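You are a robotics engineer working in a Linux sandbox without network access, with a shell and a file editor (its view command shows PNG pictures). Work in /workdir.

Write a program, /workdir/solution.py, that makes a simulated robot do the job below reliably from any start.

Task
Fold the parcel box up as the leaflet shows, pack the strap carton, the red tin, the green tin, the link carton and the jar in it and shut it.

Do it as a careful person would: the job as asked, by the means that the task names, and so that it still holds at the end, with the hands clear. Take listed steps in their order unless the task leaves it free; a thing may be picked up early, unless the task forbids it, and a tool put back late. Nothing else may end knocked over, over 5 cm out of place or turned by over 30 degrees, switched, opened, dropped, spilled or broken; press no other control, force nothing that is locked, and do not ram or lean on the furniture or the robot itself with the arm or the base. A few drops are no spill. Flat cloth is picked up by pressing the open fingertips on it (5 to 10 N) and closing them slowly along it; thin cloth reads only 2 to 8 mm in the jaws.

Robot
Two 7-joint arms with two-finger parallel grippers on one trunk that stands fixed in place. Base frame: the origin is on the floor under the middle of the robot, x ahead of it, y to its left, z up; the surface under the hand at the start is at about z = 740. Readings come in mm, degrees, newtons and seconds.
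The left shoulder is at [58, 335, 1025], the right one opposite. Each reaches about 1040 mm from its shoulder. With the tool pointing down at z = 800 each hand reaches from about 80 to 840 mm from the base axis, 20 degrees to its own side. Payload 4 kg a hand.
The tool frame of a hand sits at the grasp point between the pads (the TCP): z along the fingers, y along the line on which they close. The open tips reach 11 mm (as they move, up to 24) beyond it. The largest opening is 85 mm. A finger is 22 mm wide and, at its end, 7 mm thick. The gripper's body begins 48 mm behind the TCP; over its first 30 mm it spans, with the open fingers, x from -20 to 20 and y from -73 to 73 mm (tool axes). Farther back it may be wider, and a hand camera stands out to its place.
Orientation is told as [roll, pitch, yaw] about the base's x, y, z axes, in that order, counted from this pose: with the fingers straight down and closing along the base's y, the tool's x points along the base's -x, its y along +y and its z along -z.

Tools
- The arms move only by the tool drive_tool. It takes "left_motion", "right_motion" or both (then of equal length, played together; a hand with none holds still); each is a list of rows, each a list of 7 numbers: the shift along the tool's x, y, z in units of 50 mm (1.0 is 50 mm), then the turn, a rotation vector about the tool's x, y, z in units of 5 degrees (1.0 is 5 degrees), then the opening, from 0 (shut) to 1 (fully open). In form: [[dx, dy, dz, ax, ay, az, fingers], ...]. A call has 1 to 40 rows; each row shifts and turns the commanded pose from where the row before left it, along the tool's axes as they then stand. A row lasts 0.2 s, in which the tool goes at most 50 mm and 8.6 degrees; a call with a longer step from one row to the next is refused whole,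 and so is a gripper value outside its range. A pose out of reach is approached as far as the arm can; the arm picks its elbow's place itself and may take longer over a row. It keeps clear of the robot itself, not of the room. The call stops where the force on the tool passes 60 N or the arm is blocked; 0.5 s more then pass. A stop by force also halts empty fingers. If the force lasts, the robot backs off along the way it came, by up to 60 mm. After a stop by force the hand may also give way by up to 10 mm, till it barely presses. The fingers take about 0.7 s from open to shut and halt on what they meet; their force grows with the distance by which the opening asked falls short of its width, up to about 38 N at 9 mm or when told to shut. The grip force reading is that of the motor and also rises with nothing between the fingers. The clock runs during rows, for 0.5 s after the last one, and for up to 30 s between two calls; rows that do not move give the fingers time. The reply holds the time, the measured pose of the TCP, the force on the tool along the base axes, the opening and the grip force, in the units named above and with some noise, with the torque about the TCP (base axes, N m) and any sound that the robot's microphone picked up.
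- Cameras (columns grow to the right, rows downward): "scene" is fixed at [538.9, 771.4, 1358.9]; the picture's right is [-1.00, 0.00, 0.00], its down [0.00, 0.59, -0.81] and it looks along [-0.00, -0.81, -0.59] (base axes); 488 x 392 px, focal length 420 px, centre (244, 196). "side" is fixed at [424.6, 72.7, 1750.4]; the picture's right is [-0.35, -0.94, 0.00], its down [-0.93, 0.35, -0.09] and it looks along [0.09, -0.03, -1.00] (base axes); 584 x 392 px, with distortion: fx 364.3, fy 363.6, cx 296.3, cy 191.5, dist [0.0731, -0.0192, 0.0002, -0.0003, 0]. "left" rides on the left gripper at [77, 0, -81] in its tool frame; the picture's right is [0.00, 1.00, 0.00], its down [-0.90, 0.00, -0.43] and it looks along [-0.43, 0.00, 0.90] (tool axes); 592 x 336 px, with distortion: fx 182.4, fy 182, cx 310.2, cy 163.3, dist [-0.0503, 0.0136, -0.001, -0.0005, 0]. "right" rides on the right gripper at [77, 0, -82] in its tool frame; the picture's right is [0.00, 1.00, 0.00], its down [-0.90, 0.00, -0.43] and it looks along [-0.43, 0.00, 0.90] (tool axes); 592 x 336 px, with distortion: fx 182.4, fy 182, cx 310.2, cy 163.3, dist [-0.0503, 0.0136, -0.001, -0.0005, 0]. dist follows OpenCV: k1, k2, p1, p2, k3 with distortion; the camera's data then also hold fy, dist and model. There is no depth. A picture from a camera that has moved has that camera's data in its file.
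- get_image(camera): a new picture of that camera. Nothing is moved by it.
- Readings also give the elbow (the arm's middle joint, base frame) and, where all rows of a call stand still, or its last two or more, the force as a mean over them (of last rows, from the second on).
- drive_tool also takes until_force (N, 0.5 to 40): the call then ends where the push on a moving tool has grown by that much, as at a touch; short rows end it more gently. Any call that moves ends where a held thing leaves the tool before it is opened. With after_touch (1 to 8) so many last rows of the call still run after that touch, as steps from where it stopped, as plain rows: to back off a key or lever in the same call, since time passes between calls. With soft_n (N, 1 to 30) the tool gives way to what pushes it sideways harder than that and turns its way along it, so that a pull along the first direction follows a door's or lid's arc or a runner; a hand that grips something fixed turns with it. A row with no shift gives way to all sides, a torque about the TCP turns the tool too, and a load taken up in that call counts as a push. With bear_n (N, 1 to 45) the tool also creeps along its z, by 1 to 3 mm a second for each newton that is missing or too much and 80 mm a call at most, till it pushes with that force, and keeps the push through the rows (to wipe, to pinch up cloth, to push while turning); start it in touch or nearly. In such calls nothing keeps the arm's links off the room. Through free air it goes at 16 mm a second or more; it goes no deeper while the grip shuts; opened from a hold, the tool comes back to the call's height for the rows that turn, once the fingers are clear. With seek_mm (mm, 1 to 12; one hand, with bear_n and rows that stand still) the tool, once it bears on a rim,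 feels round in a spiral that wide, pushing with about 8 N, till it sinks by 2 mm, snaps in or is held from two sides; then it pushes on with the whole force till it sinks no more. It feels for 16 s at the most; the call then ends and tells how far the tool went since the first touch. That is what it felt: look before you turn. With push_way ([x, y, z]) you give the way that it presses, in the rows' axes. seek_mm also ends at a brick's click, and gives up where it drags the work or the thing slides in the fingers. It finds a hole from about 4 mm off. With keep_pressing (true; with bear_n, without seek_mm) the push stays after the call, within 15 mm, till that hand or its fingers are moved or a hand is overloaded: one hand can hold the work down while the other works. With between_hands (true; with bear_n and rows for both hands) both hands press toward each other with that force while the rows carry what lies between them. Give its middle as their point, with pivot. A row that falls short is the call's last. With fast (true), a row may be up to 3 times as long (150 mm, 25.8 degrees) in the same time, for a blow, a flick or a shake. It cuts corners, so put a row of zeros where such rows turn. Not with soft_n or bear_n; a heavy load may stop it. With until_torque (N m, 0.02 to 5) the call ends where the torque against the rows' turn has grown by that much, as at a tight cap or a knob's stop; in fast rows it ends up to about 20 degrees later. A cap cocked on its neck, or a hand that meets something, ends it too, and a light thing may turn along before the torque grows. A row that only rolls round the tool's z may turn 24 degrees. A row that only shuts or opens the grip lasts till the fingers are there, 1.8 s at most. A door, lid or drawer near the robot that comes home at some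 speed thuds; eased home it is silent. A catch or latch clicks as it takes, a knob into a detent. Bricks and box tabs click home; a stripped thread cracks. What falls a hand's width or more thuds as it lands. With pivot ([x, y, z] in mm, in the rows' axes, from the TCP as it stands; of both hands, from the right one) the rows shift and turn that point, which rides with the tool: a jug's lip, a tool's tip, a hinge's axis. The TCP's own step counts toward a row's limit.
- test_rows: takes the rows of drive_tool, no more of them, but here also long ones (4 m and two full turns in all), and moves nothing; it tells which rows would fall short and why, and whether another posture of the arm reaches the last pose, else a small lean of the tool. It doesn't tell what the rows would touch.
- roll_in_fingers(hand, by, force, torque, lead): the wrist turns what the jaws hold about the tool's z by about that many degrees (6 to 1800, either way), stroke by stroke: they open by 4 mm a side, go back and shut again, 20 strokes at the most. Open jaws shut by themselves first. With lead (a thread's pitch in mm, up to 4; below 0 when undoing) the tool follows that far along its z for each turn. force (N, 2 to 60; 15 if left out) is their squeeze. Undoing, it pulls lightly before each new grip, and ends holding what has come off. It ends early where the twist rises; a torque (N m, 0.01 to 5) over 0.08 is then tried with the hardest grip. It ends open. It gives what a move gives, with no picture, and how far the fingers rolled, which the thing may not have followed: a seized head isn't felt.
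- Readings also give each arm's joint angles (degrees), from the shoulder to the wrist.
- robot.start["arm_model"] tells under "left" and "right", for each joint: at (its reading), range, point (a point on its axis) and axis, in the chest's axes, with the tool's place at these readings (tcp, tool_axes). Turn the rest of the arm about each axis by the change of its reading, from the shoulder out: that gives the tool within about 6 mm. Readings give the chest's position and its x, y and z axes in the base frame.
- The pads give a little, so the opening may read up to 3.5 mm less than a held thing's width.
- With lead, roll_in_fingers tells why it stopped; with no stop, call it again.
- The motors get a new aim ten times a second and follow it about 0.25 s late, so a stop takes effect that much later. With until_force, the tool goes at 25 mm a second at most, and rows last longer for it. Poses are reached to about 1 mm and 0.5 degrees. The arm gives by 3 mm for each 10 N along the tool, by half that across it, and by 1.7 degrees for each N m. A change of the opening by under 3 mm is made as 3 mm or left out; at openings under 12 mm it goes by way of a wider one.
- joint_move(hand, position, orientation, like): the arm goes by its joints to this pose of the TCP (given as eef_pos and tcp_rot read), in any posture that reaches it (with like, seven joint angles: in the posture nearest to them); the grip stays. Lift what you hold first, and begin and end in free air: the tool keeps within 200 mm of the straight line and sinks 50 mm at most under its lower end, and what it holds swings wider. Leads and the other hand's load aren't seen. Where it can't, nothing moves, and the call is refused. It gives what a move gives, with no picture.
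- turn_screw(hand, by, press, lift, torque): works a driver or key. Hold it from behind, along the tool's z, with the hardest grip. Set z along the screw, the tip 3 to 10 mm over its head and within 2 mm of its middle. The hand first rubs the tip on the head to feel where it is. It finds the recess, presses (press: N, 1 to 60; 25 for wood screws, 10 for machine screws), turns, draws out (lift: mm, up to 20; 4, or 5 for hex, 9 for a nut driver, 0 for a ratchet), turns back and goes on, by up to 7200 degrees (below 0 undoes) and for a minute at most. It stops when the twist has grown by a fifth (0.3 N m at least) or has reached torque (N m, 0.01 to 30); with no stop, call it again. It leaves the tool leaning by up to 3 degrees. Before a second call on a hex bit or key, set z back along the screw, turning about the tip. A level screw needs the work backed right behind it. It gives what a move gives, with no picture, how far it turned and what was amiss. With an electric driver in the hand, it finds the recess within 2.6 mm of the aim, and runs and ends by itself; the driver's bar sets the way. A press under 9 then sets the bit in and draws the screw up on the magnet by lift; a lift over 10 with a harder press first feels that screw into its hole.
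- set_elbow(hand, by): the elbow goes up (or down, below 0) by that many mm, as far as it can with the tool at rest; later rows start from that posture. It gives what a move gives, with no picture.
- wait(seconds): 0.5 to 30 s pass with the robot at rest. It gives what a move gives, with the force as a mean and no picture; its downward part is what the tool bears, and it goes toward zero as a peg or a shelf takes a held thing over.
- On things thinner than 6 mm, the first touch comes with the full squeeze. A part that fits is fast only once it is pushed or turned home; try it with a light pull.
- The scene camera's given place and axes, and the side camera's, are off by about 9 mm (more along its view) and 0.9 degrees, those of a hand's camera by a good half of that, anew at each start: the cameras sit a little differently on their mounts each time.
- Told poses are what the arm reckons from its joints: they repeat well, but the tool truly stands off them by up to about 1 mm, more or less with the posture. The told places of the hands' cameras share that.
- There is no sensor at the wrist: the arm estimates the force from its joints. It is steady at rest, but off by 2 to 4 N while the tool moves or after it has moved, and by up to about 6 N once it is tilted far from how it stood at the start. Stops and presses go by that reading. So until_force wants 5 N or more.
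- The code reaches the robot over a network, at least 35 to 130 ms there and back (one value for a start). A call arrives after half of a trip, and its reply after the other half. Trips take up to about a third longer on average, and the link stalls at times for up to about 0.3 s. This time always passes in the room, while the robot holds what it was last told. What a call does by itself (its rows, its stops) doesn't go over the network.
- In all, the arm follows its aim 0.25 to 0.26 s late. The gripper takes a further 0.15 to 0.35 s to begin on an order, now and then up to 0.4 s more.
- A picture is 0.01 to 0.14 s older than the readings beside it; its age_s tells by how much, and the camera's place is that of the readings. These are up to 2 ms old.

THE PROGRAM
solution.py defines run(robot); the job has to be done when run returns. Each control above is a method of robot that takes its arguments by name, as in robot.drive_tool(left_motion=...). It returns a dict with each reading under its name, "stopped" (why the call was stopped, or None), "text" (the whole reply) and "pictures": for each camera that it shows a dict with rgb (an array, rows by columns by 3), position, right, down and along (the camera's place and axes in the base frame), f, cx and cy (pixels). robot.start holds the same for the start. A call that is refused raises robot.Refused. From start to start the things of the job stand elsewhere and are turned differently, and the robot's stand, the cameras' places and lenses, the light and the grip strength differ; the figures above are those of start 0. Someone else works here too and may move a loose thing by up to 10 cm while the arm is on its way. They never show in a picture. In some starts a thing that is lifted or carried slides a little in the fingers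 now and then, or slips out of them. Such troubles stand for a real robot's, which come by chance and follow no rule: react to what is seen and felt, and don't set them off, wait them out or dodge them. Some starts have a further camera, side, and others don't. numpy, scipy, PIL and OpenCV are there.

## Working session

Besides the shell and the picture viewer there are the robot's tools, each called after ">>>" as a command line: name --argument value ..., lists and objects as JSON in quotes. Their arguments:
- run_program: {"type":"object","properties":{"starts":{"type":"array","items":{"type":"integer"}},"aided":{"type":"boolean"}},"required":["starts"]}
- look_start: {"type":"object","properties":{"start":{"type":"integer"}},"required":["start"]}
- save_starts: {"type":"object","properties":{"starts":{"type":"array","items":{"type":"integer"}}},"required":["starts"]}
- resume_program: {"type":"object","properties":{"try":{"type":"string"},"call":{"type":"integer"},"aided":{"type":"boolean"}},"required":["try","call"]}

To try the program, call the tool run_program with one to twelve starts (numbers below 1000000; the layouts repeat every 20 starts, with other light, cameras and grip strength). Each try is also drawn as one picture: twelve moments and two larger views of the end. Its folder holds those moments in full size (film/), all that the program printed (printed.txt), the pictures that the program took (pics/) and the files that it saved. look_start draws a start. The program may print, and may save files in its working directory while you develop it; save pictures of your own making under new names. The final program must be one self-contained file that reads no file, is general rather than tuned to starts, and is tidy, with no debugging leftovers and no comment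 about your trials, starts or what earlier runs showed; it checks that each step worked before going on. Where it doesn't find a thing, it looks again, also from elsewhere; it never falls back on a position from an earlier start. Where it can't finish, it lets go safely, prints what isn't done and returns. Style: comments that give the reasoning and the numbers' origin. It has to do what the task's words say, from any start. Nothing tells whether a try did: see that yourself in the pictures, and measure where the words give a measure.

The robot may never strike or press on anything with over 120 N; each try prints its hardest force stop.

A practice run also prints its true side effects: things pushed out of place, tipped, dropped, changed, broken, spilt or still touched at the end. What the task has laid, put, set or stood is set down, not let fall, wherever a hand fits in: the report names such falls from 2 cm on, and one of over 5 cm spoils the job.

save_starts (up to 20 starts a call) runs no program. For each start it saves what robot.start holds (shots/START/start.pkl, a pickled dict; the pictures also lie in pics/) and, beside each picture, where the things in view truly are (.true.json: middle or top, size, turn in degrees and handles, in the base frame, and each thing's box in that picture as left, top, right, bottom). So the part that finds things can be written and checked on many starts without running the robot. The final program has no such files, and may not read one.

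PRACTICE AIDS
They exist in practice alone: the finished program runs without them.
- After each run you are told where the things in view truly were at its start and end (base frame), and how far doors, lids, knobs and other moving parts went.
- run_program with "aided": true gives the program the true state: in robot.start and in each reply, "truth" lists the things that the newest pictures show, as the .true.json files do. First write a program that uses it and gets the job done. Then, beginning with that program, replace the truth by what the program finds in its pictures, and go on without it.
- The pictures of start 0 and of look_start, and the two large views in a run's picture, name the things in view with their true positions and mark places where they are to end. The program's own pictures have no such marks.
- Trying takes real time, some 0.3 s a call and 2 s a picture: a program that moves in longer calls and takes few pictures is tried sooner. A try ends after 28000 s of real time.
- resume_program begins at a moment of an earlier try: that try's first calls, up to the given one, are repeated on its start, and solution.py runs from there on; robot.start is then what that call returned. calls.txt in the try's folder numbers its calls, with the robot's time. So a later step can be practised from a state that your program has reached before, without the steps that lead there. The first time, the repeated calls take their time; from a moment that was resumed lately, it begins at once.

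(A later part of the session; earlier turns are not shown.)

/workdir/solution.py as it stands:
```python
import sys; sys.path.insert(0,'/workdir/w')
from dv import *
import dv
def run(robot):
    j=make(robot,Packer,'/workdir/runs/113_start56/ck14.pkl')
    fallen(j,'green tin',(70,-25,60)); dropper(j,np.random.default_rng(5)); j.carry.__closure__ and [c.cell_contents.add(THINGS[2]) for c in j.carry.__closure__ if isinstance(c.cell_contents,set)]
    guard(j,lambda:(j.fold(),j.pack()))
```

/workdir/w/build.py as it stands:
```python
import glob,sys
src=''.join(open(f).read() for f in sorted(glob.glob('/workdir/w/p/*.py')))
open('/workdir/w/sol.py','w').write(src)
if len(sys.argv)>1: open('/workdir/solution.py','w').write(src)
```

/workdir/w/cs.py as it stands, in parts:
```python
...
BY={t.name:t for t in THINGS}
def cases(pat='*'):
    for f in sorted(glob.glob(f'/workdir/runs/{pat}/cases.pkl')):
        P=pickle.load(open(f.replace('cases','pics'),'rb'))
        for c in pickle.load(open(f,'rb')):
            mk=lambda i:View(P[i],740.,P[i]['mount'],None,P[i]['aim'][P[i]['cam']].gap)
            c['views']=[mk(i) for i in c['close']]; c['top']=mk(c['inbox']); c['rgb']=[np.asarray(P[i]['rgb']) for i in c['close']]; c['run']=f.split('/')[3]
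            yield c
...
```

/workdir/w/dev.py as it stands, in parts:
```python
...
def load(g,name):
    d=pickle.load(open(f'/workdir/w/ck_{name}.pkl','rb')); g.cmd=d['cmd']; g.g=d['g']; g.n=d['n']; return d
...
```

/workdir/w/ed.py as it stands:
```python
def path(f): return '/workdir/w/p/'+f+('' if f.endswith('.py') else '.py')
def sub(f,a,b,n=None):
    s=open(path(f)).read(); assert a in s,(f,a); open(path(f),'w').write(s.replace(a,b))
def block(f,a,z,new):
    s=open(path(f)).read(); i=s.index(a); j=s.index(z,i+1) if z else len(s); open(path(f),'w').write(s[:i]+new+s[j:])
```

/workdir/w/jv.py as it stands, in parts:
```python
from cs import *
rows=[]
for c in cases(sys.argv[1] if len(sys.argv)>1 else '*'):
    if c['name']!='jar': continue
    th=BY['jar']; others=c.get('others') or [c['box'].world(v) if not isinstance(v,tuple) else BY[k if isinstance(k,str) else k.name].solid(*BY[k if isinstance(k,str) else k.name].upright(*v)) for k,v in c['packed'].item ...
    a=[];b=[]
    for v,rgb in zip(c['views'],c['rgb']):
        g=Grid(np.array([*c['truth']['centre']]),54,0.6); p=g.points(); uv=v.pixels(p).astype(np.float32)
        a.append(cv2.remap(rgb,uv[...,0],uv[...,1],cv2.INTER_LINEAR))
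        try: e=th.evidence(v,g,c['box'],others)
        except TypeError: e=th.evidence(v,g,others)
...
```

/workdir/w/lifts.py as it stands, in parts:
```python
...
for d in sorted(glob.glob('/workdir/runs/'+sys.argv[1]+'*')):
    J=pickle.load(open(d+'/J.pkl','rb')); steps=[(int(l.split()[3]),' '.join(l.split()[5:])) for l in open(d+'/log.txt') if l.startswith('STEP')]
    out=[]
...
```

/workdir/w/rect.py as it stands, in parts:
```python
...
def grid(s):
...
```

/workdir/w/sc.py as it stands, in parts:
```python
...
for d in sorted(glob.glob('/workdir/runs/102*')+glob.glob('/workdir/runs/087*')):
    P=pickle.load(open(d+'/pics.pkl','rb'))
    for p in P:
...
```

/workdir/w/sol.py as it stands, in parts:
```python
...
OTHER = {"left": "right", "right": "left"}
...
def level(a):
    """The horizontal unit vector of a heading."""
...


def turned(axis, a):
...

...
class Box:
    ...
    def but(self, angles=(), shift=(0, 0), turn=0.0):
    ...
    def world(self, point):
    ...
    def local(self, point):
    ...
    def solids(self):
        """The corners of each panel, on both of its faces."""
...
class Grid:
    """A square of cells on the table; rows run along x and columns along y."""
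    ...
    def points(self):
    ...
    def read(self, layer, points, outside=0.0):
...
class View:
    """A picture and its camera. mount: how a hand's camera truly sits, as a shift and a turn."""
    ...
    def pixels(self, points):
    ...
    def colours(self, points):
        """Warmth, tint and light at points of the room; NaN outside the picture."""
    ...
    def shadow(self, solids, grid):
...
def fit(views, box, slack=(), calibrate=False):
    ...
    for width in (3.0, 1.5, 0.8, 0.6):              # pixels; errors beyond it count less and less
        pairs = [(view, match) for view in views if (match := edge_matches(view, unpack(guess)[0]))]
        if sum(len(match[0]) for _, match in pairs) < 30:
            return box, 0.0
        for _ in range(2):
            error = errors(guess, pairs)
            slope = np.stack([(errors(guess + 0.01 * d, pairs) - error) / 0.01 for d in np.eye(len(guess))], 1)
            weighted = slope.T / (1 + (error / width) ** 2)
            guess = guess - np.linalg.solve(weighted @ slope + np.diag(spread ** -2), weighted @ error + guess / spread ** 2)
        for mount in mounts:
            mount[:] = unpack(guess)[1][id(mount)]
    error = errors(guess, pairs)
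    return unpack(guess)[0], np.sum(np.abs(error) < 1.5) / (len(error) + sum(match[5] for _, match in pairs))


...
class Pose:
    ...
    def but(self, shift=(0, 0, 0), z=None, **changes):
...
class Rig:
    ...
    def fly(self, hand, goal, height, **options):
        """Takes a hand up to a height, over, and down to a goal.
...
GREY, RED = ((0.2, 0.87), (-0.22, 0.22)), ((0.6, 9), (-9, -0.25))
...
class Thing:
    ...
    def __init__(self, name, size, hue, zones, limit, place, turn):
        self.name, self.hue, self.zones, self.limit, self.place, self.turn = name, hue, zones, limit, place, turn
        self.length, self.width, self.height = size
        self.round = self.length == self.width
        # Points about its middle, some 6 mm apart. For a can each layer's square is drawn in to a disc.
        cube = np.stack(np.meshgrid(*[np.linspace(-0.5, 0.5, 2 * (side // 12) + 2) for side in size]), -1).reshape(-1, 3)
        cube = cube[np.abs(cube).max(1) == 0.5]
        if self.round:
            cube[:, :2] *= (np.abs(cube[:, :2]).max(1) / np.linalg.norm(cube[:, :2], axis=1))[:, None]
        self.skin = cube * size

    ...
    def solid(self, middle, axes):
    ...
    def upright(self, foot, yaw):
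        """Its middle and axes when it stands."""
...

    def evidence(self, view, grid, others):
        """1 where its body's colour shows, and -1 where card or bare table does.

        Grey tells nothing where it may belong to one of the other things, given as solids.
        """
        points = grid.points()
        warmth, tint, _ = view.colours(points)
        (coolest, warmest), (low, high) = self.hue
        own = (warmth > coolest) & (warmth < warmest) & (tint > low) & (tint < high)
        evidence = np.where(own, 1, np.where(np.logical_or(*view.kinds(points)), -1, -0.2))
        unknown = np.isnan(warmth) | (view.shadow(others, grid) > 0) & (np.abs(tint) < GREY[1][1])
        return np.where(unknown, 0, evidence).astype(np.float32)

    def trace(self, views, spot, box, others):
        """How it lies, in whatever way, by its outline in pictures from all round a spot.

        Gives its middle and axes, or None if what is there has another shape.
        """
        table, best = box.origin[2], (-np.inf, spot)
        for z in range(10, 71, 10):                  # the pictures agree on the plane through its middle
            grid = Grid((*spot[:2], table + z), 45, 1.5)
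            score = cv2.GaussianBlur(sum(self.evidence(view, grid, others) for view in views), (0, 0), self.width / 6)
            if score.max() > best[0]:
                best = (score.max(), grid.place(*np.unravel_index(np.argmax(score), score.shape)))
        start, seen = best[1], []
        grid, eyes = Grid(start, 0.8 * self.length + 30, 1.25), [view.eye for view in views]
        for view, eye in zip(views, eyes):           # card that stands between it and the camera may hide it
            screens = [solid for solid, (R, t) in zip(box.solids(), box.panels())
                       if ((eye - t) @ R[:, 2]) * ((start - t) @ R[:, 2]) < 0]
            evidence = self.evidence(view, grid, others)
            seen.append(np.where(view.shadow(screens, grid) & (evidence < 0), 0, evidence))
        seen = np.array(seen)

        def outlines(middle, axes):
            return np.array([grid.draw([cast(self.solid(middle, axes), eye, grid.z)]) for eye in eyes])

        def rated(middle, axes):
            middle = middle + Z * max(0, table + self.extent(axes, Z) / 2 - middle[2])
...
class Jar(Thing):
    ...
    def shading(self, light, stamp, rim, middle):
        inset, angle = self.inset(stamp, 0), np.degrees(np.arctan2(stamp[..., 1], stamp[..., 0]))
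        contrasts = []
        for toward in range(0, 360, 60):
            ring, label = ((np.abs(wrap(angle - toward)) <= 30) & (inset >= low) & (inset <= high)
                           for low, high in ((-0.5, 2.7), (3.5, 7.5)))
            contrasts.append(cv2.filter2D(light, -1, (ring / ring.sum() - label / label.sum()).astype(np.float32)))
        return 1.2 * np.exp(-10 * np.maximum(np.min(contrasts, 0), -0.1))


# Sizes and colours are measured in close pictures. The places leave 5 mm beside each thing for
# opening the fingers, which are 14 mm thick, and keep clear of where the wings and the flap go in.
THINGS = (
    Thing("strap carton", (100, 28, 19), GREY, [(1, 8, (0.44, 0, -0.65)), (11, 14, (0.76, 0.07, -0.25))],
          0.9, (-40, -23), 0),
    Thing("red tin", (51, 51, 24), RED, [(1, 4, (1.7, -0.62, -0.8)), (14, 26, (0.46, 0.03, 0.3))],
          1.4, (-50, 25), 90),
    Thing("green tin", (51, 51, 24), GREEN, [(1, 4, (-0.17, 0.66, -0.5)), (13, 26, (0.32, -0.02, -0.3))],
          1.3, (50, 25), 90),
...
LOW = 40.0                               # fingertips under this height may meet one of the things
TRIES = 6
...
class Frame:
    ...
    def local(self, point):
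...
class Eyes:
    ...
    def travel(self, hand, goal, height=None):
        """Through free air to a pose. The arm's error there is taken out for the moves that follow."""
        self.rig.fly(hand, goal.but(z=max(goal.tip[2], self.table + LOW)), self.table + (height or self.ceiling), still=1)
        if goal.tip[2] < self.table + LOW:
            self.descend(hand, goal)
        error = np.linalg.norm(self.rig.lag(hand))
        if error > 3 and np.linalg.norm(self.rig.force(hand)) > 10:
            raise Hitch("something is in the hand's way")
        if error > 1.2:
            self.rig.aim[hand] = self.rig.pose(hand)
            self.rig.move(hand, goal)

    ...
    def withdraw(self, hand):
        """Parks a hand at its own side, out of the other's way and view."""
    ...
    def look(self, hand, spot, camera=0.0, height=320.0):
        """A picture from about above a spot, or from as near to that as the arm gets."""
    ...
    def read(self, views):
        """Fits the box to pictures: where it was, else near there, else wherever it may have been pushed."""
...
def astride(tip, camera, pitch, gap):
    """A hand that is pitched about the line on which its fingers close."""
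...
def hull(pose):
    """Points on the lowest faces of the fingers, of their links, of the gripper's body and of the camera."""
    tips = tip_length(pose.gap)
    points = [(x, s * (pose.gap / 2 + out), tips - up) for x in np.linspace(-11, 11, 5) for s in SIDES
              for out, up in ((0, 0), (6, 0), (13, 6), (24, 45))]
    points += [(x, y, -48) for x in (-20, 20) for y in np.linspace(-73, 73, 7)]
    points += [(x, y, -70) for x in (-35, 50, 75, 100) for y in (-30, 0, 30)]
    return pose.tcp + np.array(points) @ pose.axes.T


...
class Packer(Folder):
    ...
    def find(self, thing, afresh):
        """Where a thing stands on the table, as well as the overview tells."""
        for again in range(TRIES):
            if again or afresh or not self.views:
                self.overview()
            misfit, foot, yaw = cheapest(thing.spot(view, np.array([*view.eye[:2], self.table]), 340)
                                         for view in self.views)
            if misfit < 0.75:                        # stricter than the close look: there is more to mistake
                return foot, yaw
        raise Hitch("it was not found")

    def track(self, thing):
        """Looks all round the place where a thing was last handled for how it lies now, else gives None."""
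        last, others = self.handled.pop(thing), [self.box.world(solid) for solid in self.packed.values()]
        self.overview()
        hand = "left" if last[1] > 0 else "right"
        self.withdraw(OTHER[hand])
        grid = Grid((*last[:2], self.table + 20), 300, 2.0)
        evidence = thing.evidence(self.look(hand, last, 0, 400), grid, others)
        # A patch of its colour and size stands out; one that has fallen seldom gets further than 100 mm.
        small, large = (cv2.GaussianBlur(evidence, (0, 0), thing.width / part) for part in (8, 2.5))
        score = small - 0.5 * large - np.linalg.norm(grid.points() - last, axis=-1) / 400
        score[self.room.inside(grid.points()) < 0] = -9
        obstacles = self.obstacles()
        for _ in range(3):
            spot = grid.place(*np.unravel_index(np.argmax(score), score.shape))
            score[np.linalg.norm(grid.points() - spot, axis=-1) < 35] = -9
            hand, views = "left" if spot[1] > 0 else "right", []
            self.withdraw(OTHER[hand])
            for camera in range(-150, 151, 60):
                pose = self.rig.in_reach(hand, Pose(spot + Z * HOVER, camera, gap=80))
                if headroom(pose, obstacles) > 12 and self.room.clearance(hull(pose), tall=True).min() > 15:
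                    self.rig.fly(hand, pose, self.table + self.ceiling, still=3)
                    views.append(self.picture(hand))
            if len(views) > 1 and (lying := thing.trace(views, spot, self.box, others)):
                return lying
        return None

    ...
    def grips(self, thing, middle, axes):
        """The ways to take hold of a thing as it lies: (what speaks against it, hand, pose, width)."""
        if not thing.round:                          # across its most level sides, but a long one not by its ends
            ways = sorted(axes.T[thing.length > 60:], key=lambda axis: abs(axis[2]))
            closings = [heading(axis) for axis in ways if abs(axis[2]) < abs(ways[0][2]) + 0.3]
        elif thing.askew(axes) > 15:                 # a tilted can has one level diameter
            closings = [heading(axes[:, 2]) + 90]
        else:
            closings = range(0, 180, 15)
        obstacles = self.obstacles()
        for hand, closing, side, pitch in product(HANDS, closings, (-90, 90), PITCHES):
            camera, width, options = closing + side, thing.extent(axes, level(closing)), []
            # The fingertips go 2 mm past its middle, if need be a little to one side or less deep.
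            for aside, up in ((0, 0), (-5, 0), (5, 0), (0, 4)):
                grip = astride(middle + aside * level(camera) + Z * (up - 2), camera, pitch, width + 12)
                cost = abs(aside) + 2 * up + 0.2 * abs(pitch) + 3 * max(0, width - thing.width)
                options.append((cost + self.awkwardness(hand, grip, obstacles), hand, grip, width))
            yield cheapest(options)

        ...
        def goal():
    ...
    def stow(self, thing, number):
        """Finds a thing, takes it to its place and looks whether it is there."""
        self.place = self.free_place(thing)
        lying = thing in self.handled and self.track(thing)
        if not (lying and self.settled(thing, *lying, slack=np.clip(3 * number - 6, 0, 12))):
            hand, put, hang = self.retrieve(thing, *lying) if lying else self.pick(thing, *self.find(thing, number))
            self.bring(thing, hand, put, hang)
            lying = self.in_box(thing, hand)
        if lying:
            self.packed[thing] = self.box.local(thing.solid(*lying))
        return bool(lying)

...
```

View /workdir/w/a.png

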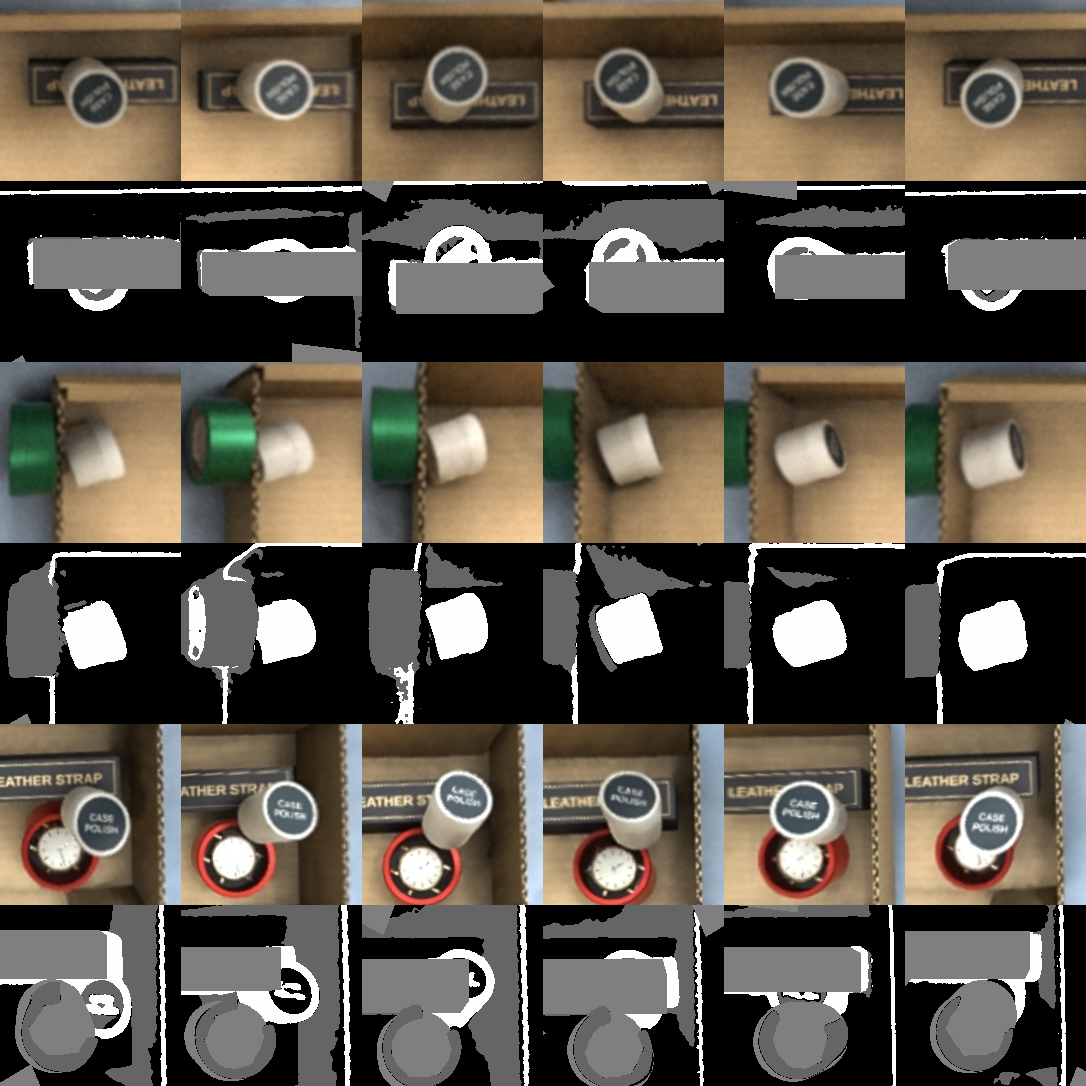

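```bash
cd /workdir/w; python3 - <<'F'
from ed import *
sub('c_things','''        cube = np.stack(np.meshgrid(*[np.linspace(-0.5, 0.5, 2 * (side // 12) + 2) for side in size]), -1).reshape(-1, 3)
''','''        cube = np.array(list(product(*[np.linspace(-0.5, 0.5, 2 * (side // 12) + 2) for side in size])))
''')
sub('b_vision','''            guess = guess - np.linalg.solve(weighted @ slope + np.diag(spread ** -2), weighted @ error + guess / spread ** 2)
''','''            guess = guess - np.linalg.solve(weighted @ slope + np.diag(spread ** -2),
                                            weighted @ error + guess / spread ** 2)
''')
sub('d_job','''        self.rig.fly(hand, goal.but(z=max(goal.tip[2], self.table + LOW)), self.table + (height or self.ceiling), still=1)
''','''        above = goal.but(z=max(goal.tip[2], self.table + LOW))
        self.rig.fly(hand, above, self.table + (height or self.ceiling), still=1)
''')
sub('c_things','def evidence(self, view, grid, others):','def evidence(self, view, grid, box, others):')
sub('c_things','''            score = cv2.GaussianBlur(sum(self.evidence(view, grid, others) for view in views), (0, 0), self.width / 6)
''','''            score = sum(self.evidence(view, grid, box, others) for view in views)
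            score = cv2.GaussianBlur(score, (0, 0), self.width / 6)
''')
sub('c_things','evidence = self.evidence(view, grid, others)','evidence = self.evidence(view, grid, box, others)')
sub('f_pack','thing.evidence(self.look(hand, last, 0, 400), grid, others)','thing.evidence(self.look(hand, last, 0, 400), grid, self.box, others)')
sub('c_things','''        return 1.2 * np.exp(-10 * np.maximum(np.min(contrasts, 0), -0.1))
''','''        return 1.2 * np.exp(-10 * np.maximum(np.min(contrasts, 0), -0.1))

    def evidence(self, view, grid, box, others):
        """The label has the table's colour, and so shows only against the box. Dark grey isn't the jar's."""
        evidence = super().evidence(view, grid, box, others)
        warmth, tint, light = view.colours(grid.points())
        label = (warmth < 0.3) & (np.abs(tint) < GREY[1][1])
        boxed = cv2.erode(view.shadow(box.solids(), grid), np.ones((7, 7), np.uint8)) > 0
        return np.where(label & boxed, 1, evidence * ((light > -0.4) | (warmth > GREY[0][1]))).astype(np.float32)
''')
F
python3 build.py; python3 jv.py
cat > tc.py <<'F'
from cs import *
from multiprocessing import Pool
def one(c):
    th=BY[c['name']]; t=c['truth']; others=c.get('others')
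    if others is None: others=[c['box'].world(v) if not isinstance(v,tuple) else BY[k if isinstance(k,str) else k.name].solid(*BY[k if isinstance(k,str) else k.name].upright(*v)) for k,v in c['packed'].items()]
    spot=c.get('spot',np.array([*t['centre'][:2],760.]))
    r=th.trace(c['views'],spot,c['box'],others)
    d=np.linalg.norm((spot-t['centre'])[:2])
    g=Grid((*spot[:2],760),300,2.0); 
    return f"{c['run']} {c['name']:13s} d{d:4.0f} true {c['box'].local(t['centre'])} tilt {t['tilt']} -> "+(f"err {r[0]-t['centre']} tilt {np.degrees(np.arccos(abs(r[1][2,2]))):.0f}" if r else 'None')
if __name__=='__main__':
    C=[c for c in cases(sys.argv[1] if len(sys.argv)>1 else '*') if len(sys.argv)<3 or c['name']==sys.argv[2]]
    for c in C: del c['rgb'],c['top']
    with Pool(2) as p:
        for l in p.imap(one,C): print(l)
F
python3 tc.py '*' jar
```

```text
109_start57 jar           d   0 true [-29.4 -23.7  36. ] tilt 0 -> err [-0.6 -0.1  0.9] tilt 3
110_start57 jar           d   0 true [ 86.2 -24.2  19. ] tilt 88 -> err [-0.3 -0.4  1.4] tilt 89
126_start56 jar           d   5 true [-68.9  -0.3  39. ] tilt 14 -> err [-0.4  0.1  1.9] tilt 12
```

View /workdir/w/a.png

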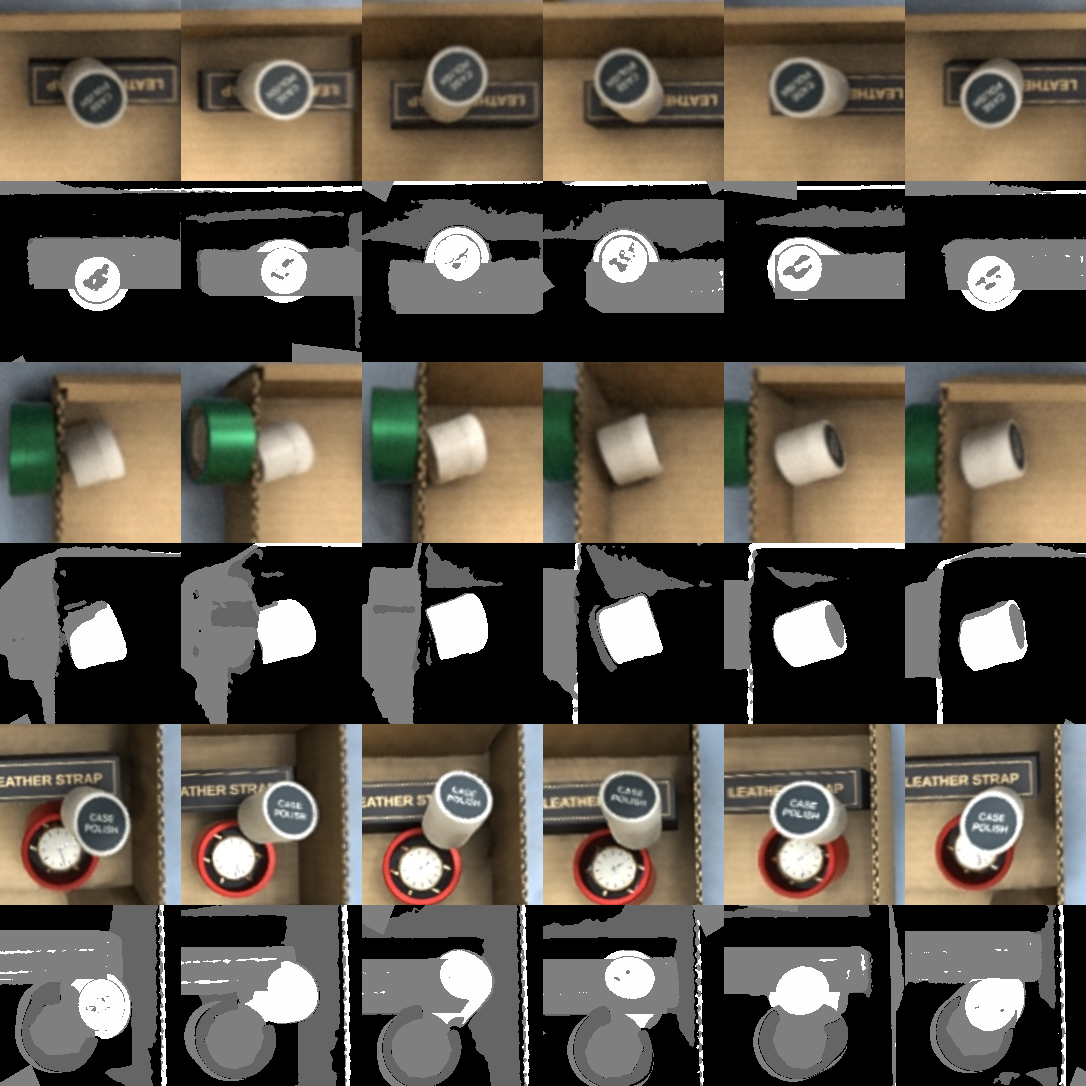

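```bash
cd /workdir/w; cat > gd.py <<'F'
from cs import *
import glob
rows=[]
for d in sorted(glob.glob('/workdir/runs/114_*'))+sorted(glob.glob('/workdir/runs/102_*')):
    try: P=pickle.load(open(d+'/pics.pkl','rb'))
    except Exception: continue
    import re
    n=[int(m) for m in re.findall(r'inbox pic(\d+)',open(d+'/log.txt').read())]
    if len(n)<5: continue
    p=P[n[-1]]; v=View(p,740.,p['mount'],None,p['aim'][p['cam']].gap); T={t['name']:t for t in p['truth']}; box=p['box']
    out=d[-11:]
    for name,r in (('green tin',10),('jar',10),('red tin',10)):
        c=np.array(T[name]['centre'])+Z*BY[name].height/2
        w,t,l=v.colours(Grid(c,r*.8,1).points()); out+=f' | {name} w{np.median(w):.2f} t{np.median(t):.2f} l{np.median(l):.2f} lab {np.mean((w<.3)&(abs(t)<.22)):.2f}'
    print(out)
    g=Grid(box.world((0,0,27)),125,1.0); uv=v.pixels(g.points()).astype(np.float32)
    others=[BY[k].solid(np.array(T[k]['centre']),turned(Z,T[k]['yaw'])) for k in BY if k!='jar']
    e=BY['jar'].evidence(v,g,box,others)
    rows.append(np.vstack([cv2.remap(np.asarray(p['rgb']),uv[...,0],uv[...,1],cv2.INTER_LINEAR),np.repeat(((e+1)*127)[...,None],3,-1).astype(np.uint8)]))
rows=rows[:10]; rows+=[rows[0]*0]*(10-len(rows))
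cv2.imwrite('a.png',np.vstack([np.hstack(rows[:5]),np.hstack(rows[5:])])[...,::-1])
F
python3 gd.py
```

```text
114_start60 | green tin w0.32 t-0.02 l-0.14 lab 0.02 | jar w0.21 t0.02 l-0.20 lab 0.97 | red tin w0.42 t0.02 l0.55 lab 0.00
114_start61 | green tin w0.31 t-0.02 l-0.24 lab 0.26 | jar w0.19 t0.03 l-0.21 lab 1.00 | red tin w0.38 t0.02 l0.34 lab 0.00
114_start62 | green tin w0.32 t-0.01 l0.02 lab 0.08 | jar w0.21 t0.02 l-0.13 lab 1.00 | red tin w0.30 t-0.02 l0.39 lab 0.68
114_start63 | green tin w0.30 t-0.02 l-0.27 lab 0.45 | jar w0.17 t0.04 l-0.29 lab 1.00 | red tin w0.32 t0.04 l0.38 lab 0.00
114_start64 | green tin w0.27 t-0.02 l-0.14 lab 0.75 | jar w0.17 t0.02 l-0.15 lab 1.00 | red tin w0.60 t0.01 l0.46 lab 0.00
114_start65 | green tin w0.30 t-0.02 l-0.17 lab 0.63 | jar w0.19 t0.02 l-0.19 lab 0.98 | red tin w0.50 t0.01 l0.52 lab 0.00
114_start66 | green tin w0.30 t-0.02 l-0.30 lab 0.59 | jar w0.17 t0.03 l-0.27 lab 1.00 | red tin w0.46 t0.03 l0.43 lab 0.00
114_start67 | green tin w0.31 t-0.02 l-0.33 lab 0.33 | jar w0.17 t0.03 l-0.29 lab 1.00 | red tin w0.42 t0.04 l0.32 lab 0.00
102_start52 | green tin w0.30 t-0.02 l-0.08 lab 0.45 | jar w0.19 t0.02 l-0.18 lab 1.00 | red tin w0.46 t-0.02 l0.39 lab 0.00
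102_start53 | green tin w0.29 t-0.02 l0.08 lab 0.75 | jar w0.22 t0.02 l-0.17 lab 1.00 | red tin w0.41 t0.02 l0.58 lab 0.00
102_start54 | green tin w0.30 t-0.02 l0.12 lab 0.60 | jar w0.21 t0.02 l-0.17 lab 1.00 | red tin w0.30 t0.00 l0.47 lab 0.07
102_start55 | green tin w0.31 t-0.01 l0.05 lab 0.10 | jar w0.21 t0.02 l-0.18 lab 1.00 | red tin w0.39 t0.02 l0.55 lab 0.00
102_start56 | green tin w0.33 t-0.02 l-0.72 lab 0.13 | jar w0.15 t0.05 l-0.36 lab 1.00 | red tin w0.39 t-0.02 l0.30 lab 0.00
102_start57 | green tin w0.31 t-0.02 l0.19 lab 0.13 | jar w0.24 t0.02 l-0.17 lab 0.99 | red tin w0.33 t0.02 l0.57 lab 0.35
102_start58 | green tin w0.31 t-0.02 l-0.03 lab 0.27 | jar w0.22 t0.03 l-0.18 lab 1.00 | red tin w0.34 t0.02 l0.58 lab 0.10
102_start59 | green tin w0.31 t-0.02 l-0.07 lab 0.30 | jar w0.19 t0.02 l-0.17 lab 0.99 | red tin w0.41 t0.03 l0.53 lab 0.00
```

View /workdir/w/a.png

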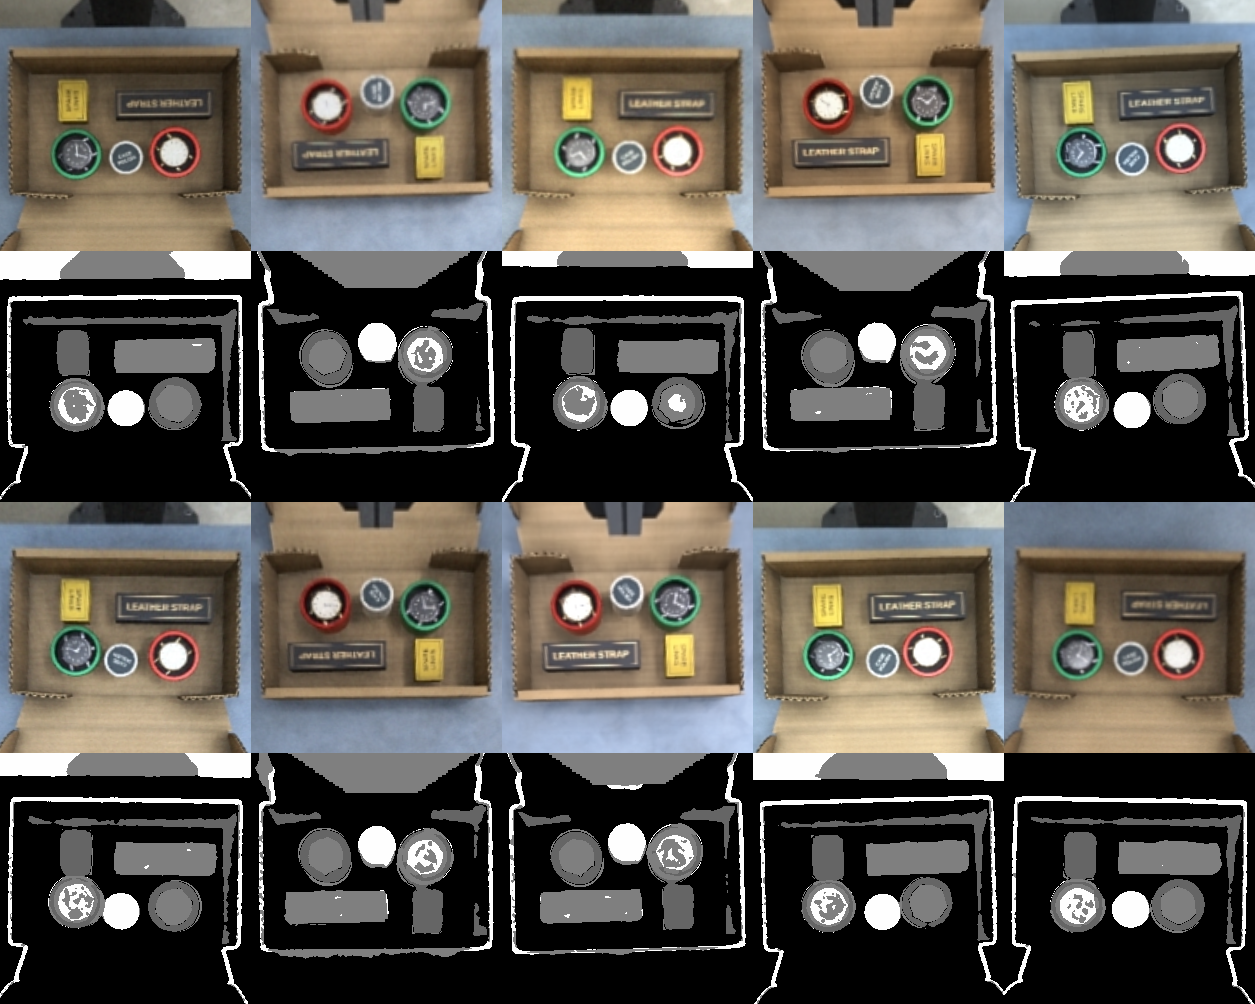

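```bash
cd /workdir/w; python3 - <<'F'
from ed import *
sub('c_things','''        label = (warmth < 0.3) & (np.abs(tint) < GREY[1][1])
''','''        label = (warmth - 2 * tint < 0.23) & (tint < 0.09)       # the green tin's dial has about 0.34
''')
F
python3 build.py; python3 gd.py >/dev/null; python3 tc.py '*' jar
```

```text
109_start57 jar           d   0 true [-29.4 -23.7  36. ] tilt 0 -> err [-0.4 -0.8  0.6] tilt 5
110_start57 jar           d   0 true [ 86.2 -24.2  19. ] tilt 88 -> err [-0.3 -0.4  1.4] tilt 89
126_start56 jar           d   5 true [-68.9  -0.3  39. ] tilt 14 -> err [-0.5  0.1  2.1] tilt 12
```

View /workdir/w/a.png

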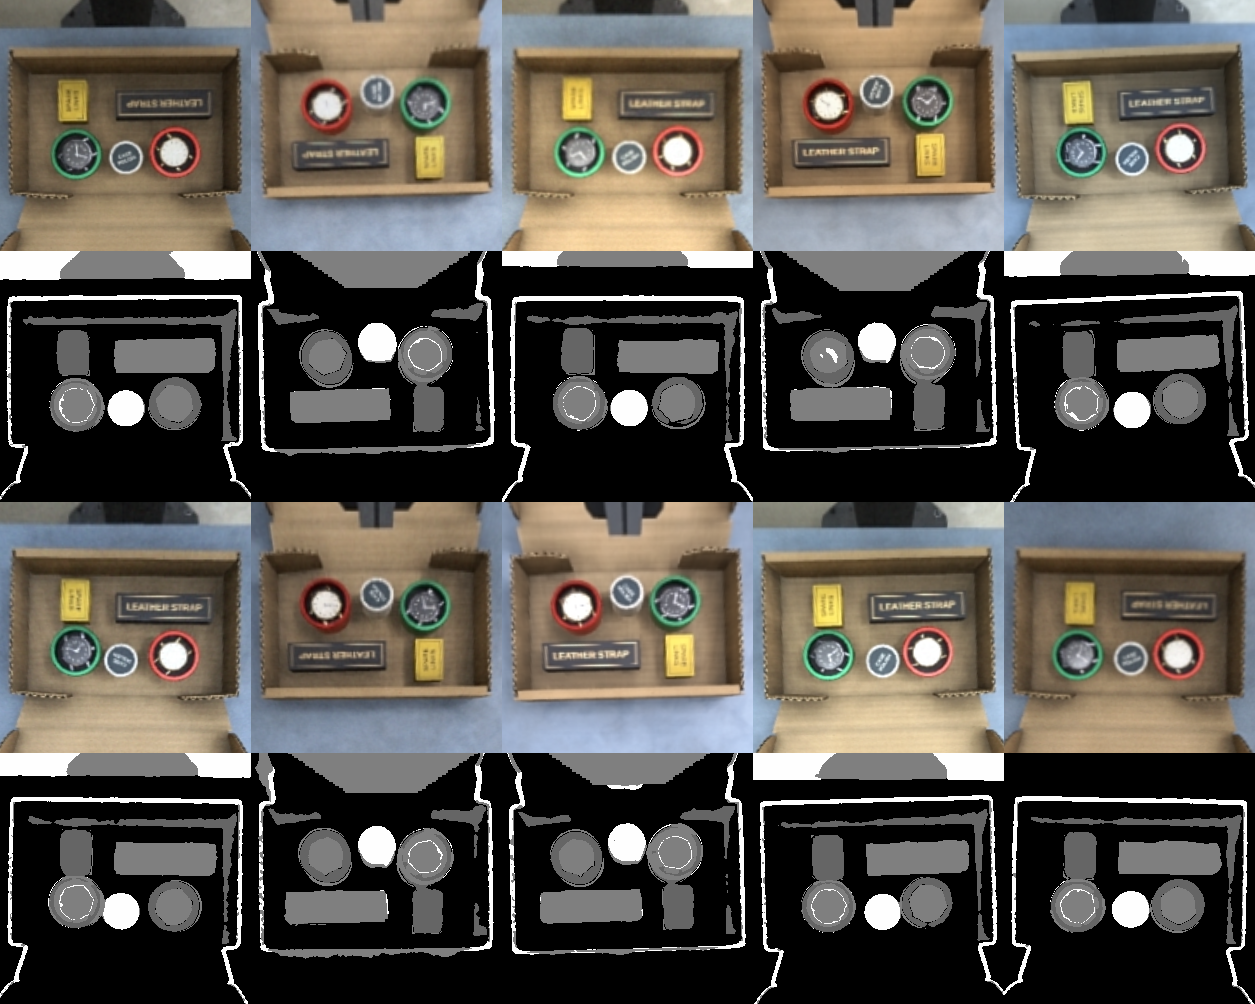

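View /workdir/w/grip.png

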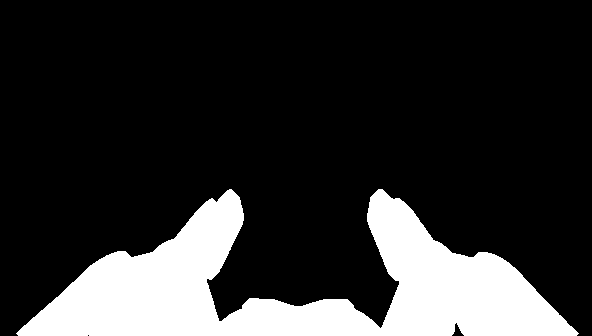

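```bash
cd /workdir/w; python3 - <<'F'
from ed import *
block('c_things','''        label = (warmth - 2 * tint''','''

# Sizes and colours''','''        label = (warmth - 2 * tint < 0.23) & (tint < 0.09) & (light < 0.1)   # the green tin's dial has about 0.34
        label = cv2.morphologyEx(label & view.shadow(box.solids(), grid), cv2.MORPH_OPEN, np.ones((4, 4), np.uint8))
        return np.where(label, 1, evidence * ((light > -0.4) | (warmth > GREY[0][1]))).astype(np.float32)
''')
sub('f_pack','((0, 0), (6, 0), (13, 6), (24, 45))]','((0, 0), (6, 0), (13, 6), (13, 20), (15, 34), (24, 45))]')
sub('f_pack','''            for aside, up in ((0, 0), (-5, 0), (5, 0), (0, 4)):
                grip = astride(middle + aside * level(camera) + Z * (up - 2), camera, pitch, width + 12)
                cost = abs(aside) + 2 * up + 0.2 * abs(pitch) + 3 * max(0, width - thing.width)
''','''            for shift in np.array([(0, 0, 0), (-5, 0, 0), (5, 0, 0), (0, -3, 0), (0, 3, 0), (0, 0, 4), (0, 0, 7)]):
                grip = astride(middle + turned(Z, camera) @ shift - 2 * Z, camera, pitch, width + 12)
                cost = np.abs(shift) @ (1, 2, 2) + 0.2 * abs(pitch) + 3 * max(0, width - thing.width)
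''')
sub('f_pack','''    def track(self, thing):''','''    def track(self, thing, number):''')
sub('f_pack','self.handled.pop(thing), [','self.handled[thing], [')
sub('f_pack','''        hand = "left" if last[1] > 0 else "right"
        self.withdraw(OTHER[hand])
        grid = Grid((*last[:2], self.table + 20), 300, 2.0)
        evidence = thing.evidence(self.look(hand, last, 0, 400), grid, self.box, others)
''','''        hand, turn = "left" if last[1] > 0 else "right", 20 * (number % 3 - 1)
        self.withdraw(OTHER[hand])
        grid = Grid((*last[:2], self.table + 20), 300, 2.0)
        evidence = thing.evidence(self.look(hand, last, 2 * turn, 400), grid, self.box, others)
''')
sub('f_pack','for camera in range(-150, 151, 60):','for camera in range(turn - 150, 171, 60):')
sub('f_pack','''        lying = thing in self.handled and self.track(thing)
''','''        # Now and then the whole table is searched instead, in case something else was taken for it.
        lying = thing in self.handled and number % 4 and self.track(thing, number)
''')
sub('f_pack','for again in range(TRIES):','for again in range(3):')
F
python3 build.py; python3 gd.py >/dev/null; python3 tc.py '*' jar; awk 'length>120{print FILENAME":"FNR}' p/*.py; ./mk 102_start56 12 "dropper(j,np.random.default_rng(11)); packonly(j)"
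```

```text
109_start57 jar           d   0 true [-29.4 -23.7  36. ] tilt 0 -> err [-0.4 -0.4  1. ] tilt 4
110_start57 jar           d   0 true [ 86.2 -24.2  19. ] tilt 88 -> err [-0.3 -0.4  1.4] tilt 89
126_start56 jar           d   5 true [-68.9  -0.3  39. ] tilt 14 -> err [-0.1  0.   2.3] tilt 12
STEP 12 call 335 t=830 packing the strap carton []
```

>>> resume_program --try "102_start56" --call 335 --aided true

```text
start 56: the program ran to its end; ended at 2105 s after 569 calls; force stops 0; side effects: link carton was let fall 5 cm into its place; picture: runs/127_start56/film.png
truly, at the start (base frame, mm): parcel box middle [396.0, -111.0, 741.0], turned -93.0 degrees; strap carton middle [593.0, 120.0, 749.0], turned -16.0 degrees; parcel box inside top [398.0, -111.0, 743.0], turned -93.0 degrees; red tin middle [323.0, 144.0, 752.0], turned -86.0 degrees; green tin middle [393.0, -338.0, 752.0], turned 118.0 degrees; link carton middle [449.0, -463.0, 749.0], turned -152.0 degrees; jar middle [320.0, -365.0, 754.0], turned -18.0 degrees; parcel box left side middle [402.0, 17.0, 741.0], turned to 0.0 degrees (shut 90.0, open 0.0); parcel box left front ear middle [309.0, 21.0, 741.0], turned to -0.0 degrees (shut 90.0, open 0.0); parcel box left back ear middle [492.0, 13.0, 741.0], turned to 0.0 degrees (shut 90.0, open 0.0); parcel box front wall middle [305.0, -107.0, 741.0], turned to -0.0 degrees (shut 90.0, open 0.0); parcel box wall top middle [281.0, -106.0, 741.0], turned to -0.0 degrees (shut 90.0, open 0.0); parcel box inner wall middle [256.0, -105.0, 741.0], turned to -0.0 degrees (shut 90.0, open 0.0); parcel box back wall middle [487.0, -115.0, 741.0], turned to -0.0 degrees (shut 90.0, open 0.0); parcel box left lid wing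 middle [580.0, -1.0, 741.0], turned to 0.0 degrees (shut 90.0, open 0.0); parcel box lid middle [572.0, -119.0, 741.0], turned to -0.0 degrees (shut 90.0, open 0.0)
truly, at the end (base frame, mm): parcel box middle [422.0, -98.0, 741.0], turned -90.0 degrees; strap carton middle [394.0, -58.0, 752.0], turned -88.0 degrees; parcel box inside top [423.0, -98.0, 743.0], turned -90.0 degrees; red tin middle [448.0, -46.0, 755.0], turned 30.0 degrees; green tin middle [452.0, -147.0, 755.0], turned 28.0 degrees; link carton middle [395.0, -150.0, 752.0], turned -180.0 degrees; jar middle [455.0, -98.0, 757.0], turned 40.0 degrees; tail strap middle [377.0, 361.0, 759.0], turned -90.0 degrees; sanding block middle [360.0, 490.0, 751.0], turned -10.0 degrees; buckle strap middle [333.0, 363.0, 759.0], turned -90.0 degrees; strap rest middle [355.0, 360.0, 748.0], turned -90.0 degrees; deep steel case middle [472.0, 550.0, 768.0], turned -90.0 degrees; dish middle [480.0, 325.0, 747.0], turned -90.0 degrees; watch leaflet middle [654.0, 530.0, 873.0], turned -90.0 degrees; parcel box right side middle [421.0, -205.0, 763.0], turned to 89.0 degrees (shut 90.0, open 0.0); dial movement middle [408.0, 700.0, 760.0], turned -160.0 degrees
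truly, parts that move: parcel box left side turns from 90 (shut) to 0 (open) degrees: 0 at the start, 0 to 89.1 on the way, 89.1 at the end; parcel box left front ear turns from 90 (shut) to 0 (open) degrees: -0 at the start, -0 to 89.5 on the way, 89.5 at the end; parcel box left back ear turns from 90 (shut) to 0 (open) degrees: 0 at the start, 0 to 85 on the way, 84.8 at the end; parcel box front wall turns from 90 (shut) to 0 (open) degrees: -0 at the start, -0 to 89.3 on the way, 89.3 at the end; parcel box wall top turns from 90 (shut) to 0 (open) degrees: -0 at the start, -0 to 87.8 on the way, 87.7 at the end; parcel box inner wall turns from 90 (shut) to 0 (open) degrees: -0 at the start, -0 to 91.3 on the way, 91.3 at the end; parcel box back wall turns from 90 (shut) to 0 (open) degrees: -0 at the start, -0 to 42.5 on the way, 38.5 at the end; parcel box left lid wing turns from 90 (shut) to 0 (open) degrees: 0 at the start, 0 to 92.3 on the way, 92.2 at the end
packing the strap carton: dropped
packing the red tin: dropped
packing the red tin: there was no room for the fingers
packing the red tin: a pose is out of reach
packing the green tin: dropped
packing the link carton: dropped
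packing the link carton: there was no room for the fingers
packing the jar: dropped
packing the jar: the fingers missed it
```

```bash
cd /workdir/w; ./lp | cut -c1-190; grep -n "out of reach" /workdir/runs/127*/log.txt | cut -c1-330
```

```text
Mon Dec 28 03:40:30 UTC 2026
STEP 12 call 335 t=830 packing the strap carton []
  find [596.3 120.5] 168 err [3.3 0.5] 4 tilt 0 z 0
  seize left [-215.2  177.3    5. ] cam 345 lean [ 0. -0.] w 28 room 36
  bring [ 0.  0.  5. 28.] gap 28 room 4
  DROP strap carton front 5
  trace pic16+6 spot [66.1 -5.4] true [ 33.2 -10.2  12. ] tilt 180 err [0.  1.1 2. ] tilt 2
  seize left [ 32.1 -10.1  12. ] cam -82 lean [ 0. -0.] w 29 room 13
  bring [ 0.  15.  20.6 28.6] gap 28 room 6
  inbox pic23 False off [-1.2 -2.8] 0 tilt 180
  trace pic31+6 spot [ -7.4 -24.9] true [-41.2 -25.8  12. ] tilt 180 err [-0.   1.8  2.5] tilt 2
STEP 13 call 442 t=1065 packing the red tin []
  find [326.5 143.4] 0 err [ 3.5 -0.6] 0 tilt 0 z 0
  seize left [-243.1  -95.7   10. ] cam 330 lean [ 0. -0.] w 51 room 77
  bring [ 0.  0. 10. 51.] gap 51 room 13
  DROP red tin side -15
  trace pic47+6 spot [-74.3  37.4] true [-70.1  39.5  28. ] tilt 88 err [0.9 2.2 0.3] tilt 87
 HITCH there was no room for the fingers 
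  trace pic62+6 spot [-44.8   7.4] true [-46.5  14.6  28. ] tilt 88 err [-1.7  1.   0.5] tilt 89
  trace pic77+6 spot [-50.7   4.1] true [-46.3  15.1  28. ] tilt 88 err [-1.6  1.2 -0.2] tilt 89
  seize left [-47.5  13.6  32.8] cam -49 lean [ 19.8 -22.5] w 51 room 5
  bring [  0.  -30.   25.9  51. ] gap 51 room 15
  inbox pic84 True off [-2.2  0.2] 0 tilt 0
STEP 14 call 598 t=1428 packing the green tin []
  find [ 394.2 -335.1] 0 err [1.2 2.9] 0 tilt 0 z 0
  seize right [239.8 -32.9  10. ] cam 0 lean [0. 0.] w 51 room 64
  bring [ 0.  0. 10. 51.] gap 50 room 13
  DROP green tin side 7
  trace pic95+6 spot [123.8 -28.3] true [124.1 -26.5  25. ] tilt 88 err [-0.5  2.1  0.7] tilt 89
  seize right [127.  -27.   23.7] cam 90 lean [ -0.2 -30. ] w 51 room 9
  bring [ 0.  30.  26.7 50.9] gap 50 room 15
  inbox pic102 True off [-0.2  4.3] 0 tilt 0
STEP 15 call 660 t=1547 packing the link carton []
  find [ 452.2 -460.8] 30 err [3.2 2.2] 2 tilt 0 z 0
  seize right [366.9  23.6   5. ] cam 28 lean [0. 0.] w 28 room 187
  bring [ 0.  0.  5. 28.] gap 28 room 13
  DROP link carton side 5
  trace pic113+6 spot [ 82.8 -24.6] true [ 83.2 -22.   12. ] tilt 0 err [-0.   0.3  3.4] tilt 2
 HITCH there was no room for the fingers 
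  trace pic128+6 spot [ 66.7 -22.2] true [ 68.1 -17.1  12. ] tilt 0 err [0.8 1.3 4.5] tilt 8
  seize right [ 66.8 -16.3  14.5] cam 4 lean [0. 0.] w 30 room 7
  bring [ 0.   0.  11.  29.8] gap 28 room 12
  inbox pic135 True off [ 0.8 -0.3] 0 tilt 0
STEP 16 call 769 t=1792 packing the jar []
  find [ 322.4 -364.4] 0 err [2.4 0.6] 0 tilt 0 z 0
  seize right [ 266.9 -104.4   14. ] cam 0 lean [0. 0.] w 33 room 95
  bring [180.   0.  14.  33.] gap 33 room 11
  DROP jar side 1
  trace pic146+6 spot [173.1  -9.8] true [173.3 -12.3  14. ] tilt 180 err [0.5 0.3 0.5] tilt 2
  seize left [172.9 -11.9  12.5] cam 255 lean [-0. -0.] w 33 room 44
 HITCH the fingers missed it 
  trace pic161+6 spot [155.6  64.3] true [157.9  64.8  14. ] tilt 180 err [0.3 1.3 0.6] tilt 2
  seize right [156.7  65.1  12.6] cam 0 lean [0. 0.] w 33 room 11
  bring [180.    0.   12.6  33.2] gap 32 room 10
  inbox pic168 False off [1.4 1. ] 0 tilt 180
  trace pic176+6 spot [-1.6 33.3] true [ 1.4 34.  17. ] tilt 180 err [-0.2  0.8  1.4] tilt 1
END 2105.4
packing the red tin: there was no room for the fingers
packing the red tin: a pose is out of reach
packing the link carton: there was no room for the fingers
packing the jar: the fingers missed it
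11:   TXT 387 right hand out of reach, approached as far as the arm can: row 1
24:   TXT 444 right hand out of reach, approached as far as the arm can: row 1
32:   TXT 481 right hand out of reach, approached as far as the arm can: row 1
33:   TXT 485 right hand out of reach, approached as far as the arm can: row 1
35:   TXT 495 right hand out of reach, approached as far as the arm can: row 1
37:   TXT 508 left hand out of reach, approached as far as the arm can: row 1
40:   TXT 540 right hand out of reach, approached as far as the arm can: row 1
42:   TXT 545 left hand out of reach, approached as far as the arm can: row 16 (row 16: joint 6 at its end (1 is at the shoulder); short by 7.0 mm and 1.0 degrees)
43: HITCH a pose is out of reach ['File "/workdir/w/sol.py", line 1616, in retrieve', 'File "/workdir/w/sol.py", line 837, in travel', 'File "/workdir/w/sol.py", line 549, in fly']
46:   TXT 569 right hand out of reach, approached as far as the arm can: row 1
47:   TXT 573 right hand out of reach, approached as far as the arm can: row 1
53:   TXT 596 left hand out of reach, approached as far as the arm can: row 1
71:   TXT 658 right hand out of reach, approached as far as the arm can: row 1
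82:   TXT 674 right hand out of reach, approached as far as the arm can: row 1
85:   TXT 697 right hand out of reach, approached as far as the arm can: row 1
92:   TXT 755 right hand out of reach, approached as far as the arm can: row 1
114:   TXT 852 right hand out of reach, approached as far as the arm can: row 1
116:   TXT 856 right hand out of reach, approached as far as the arm can: row 1
124:   TXT 893 right hand out of reach, approached as far as the arm can: row 1
126:   TXT 903 right hand out of reach, approached as far as the arm can: row 1
```

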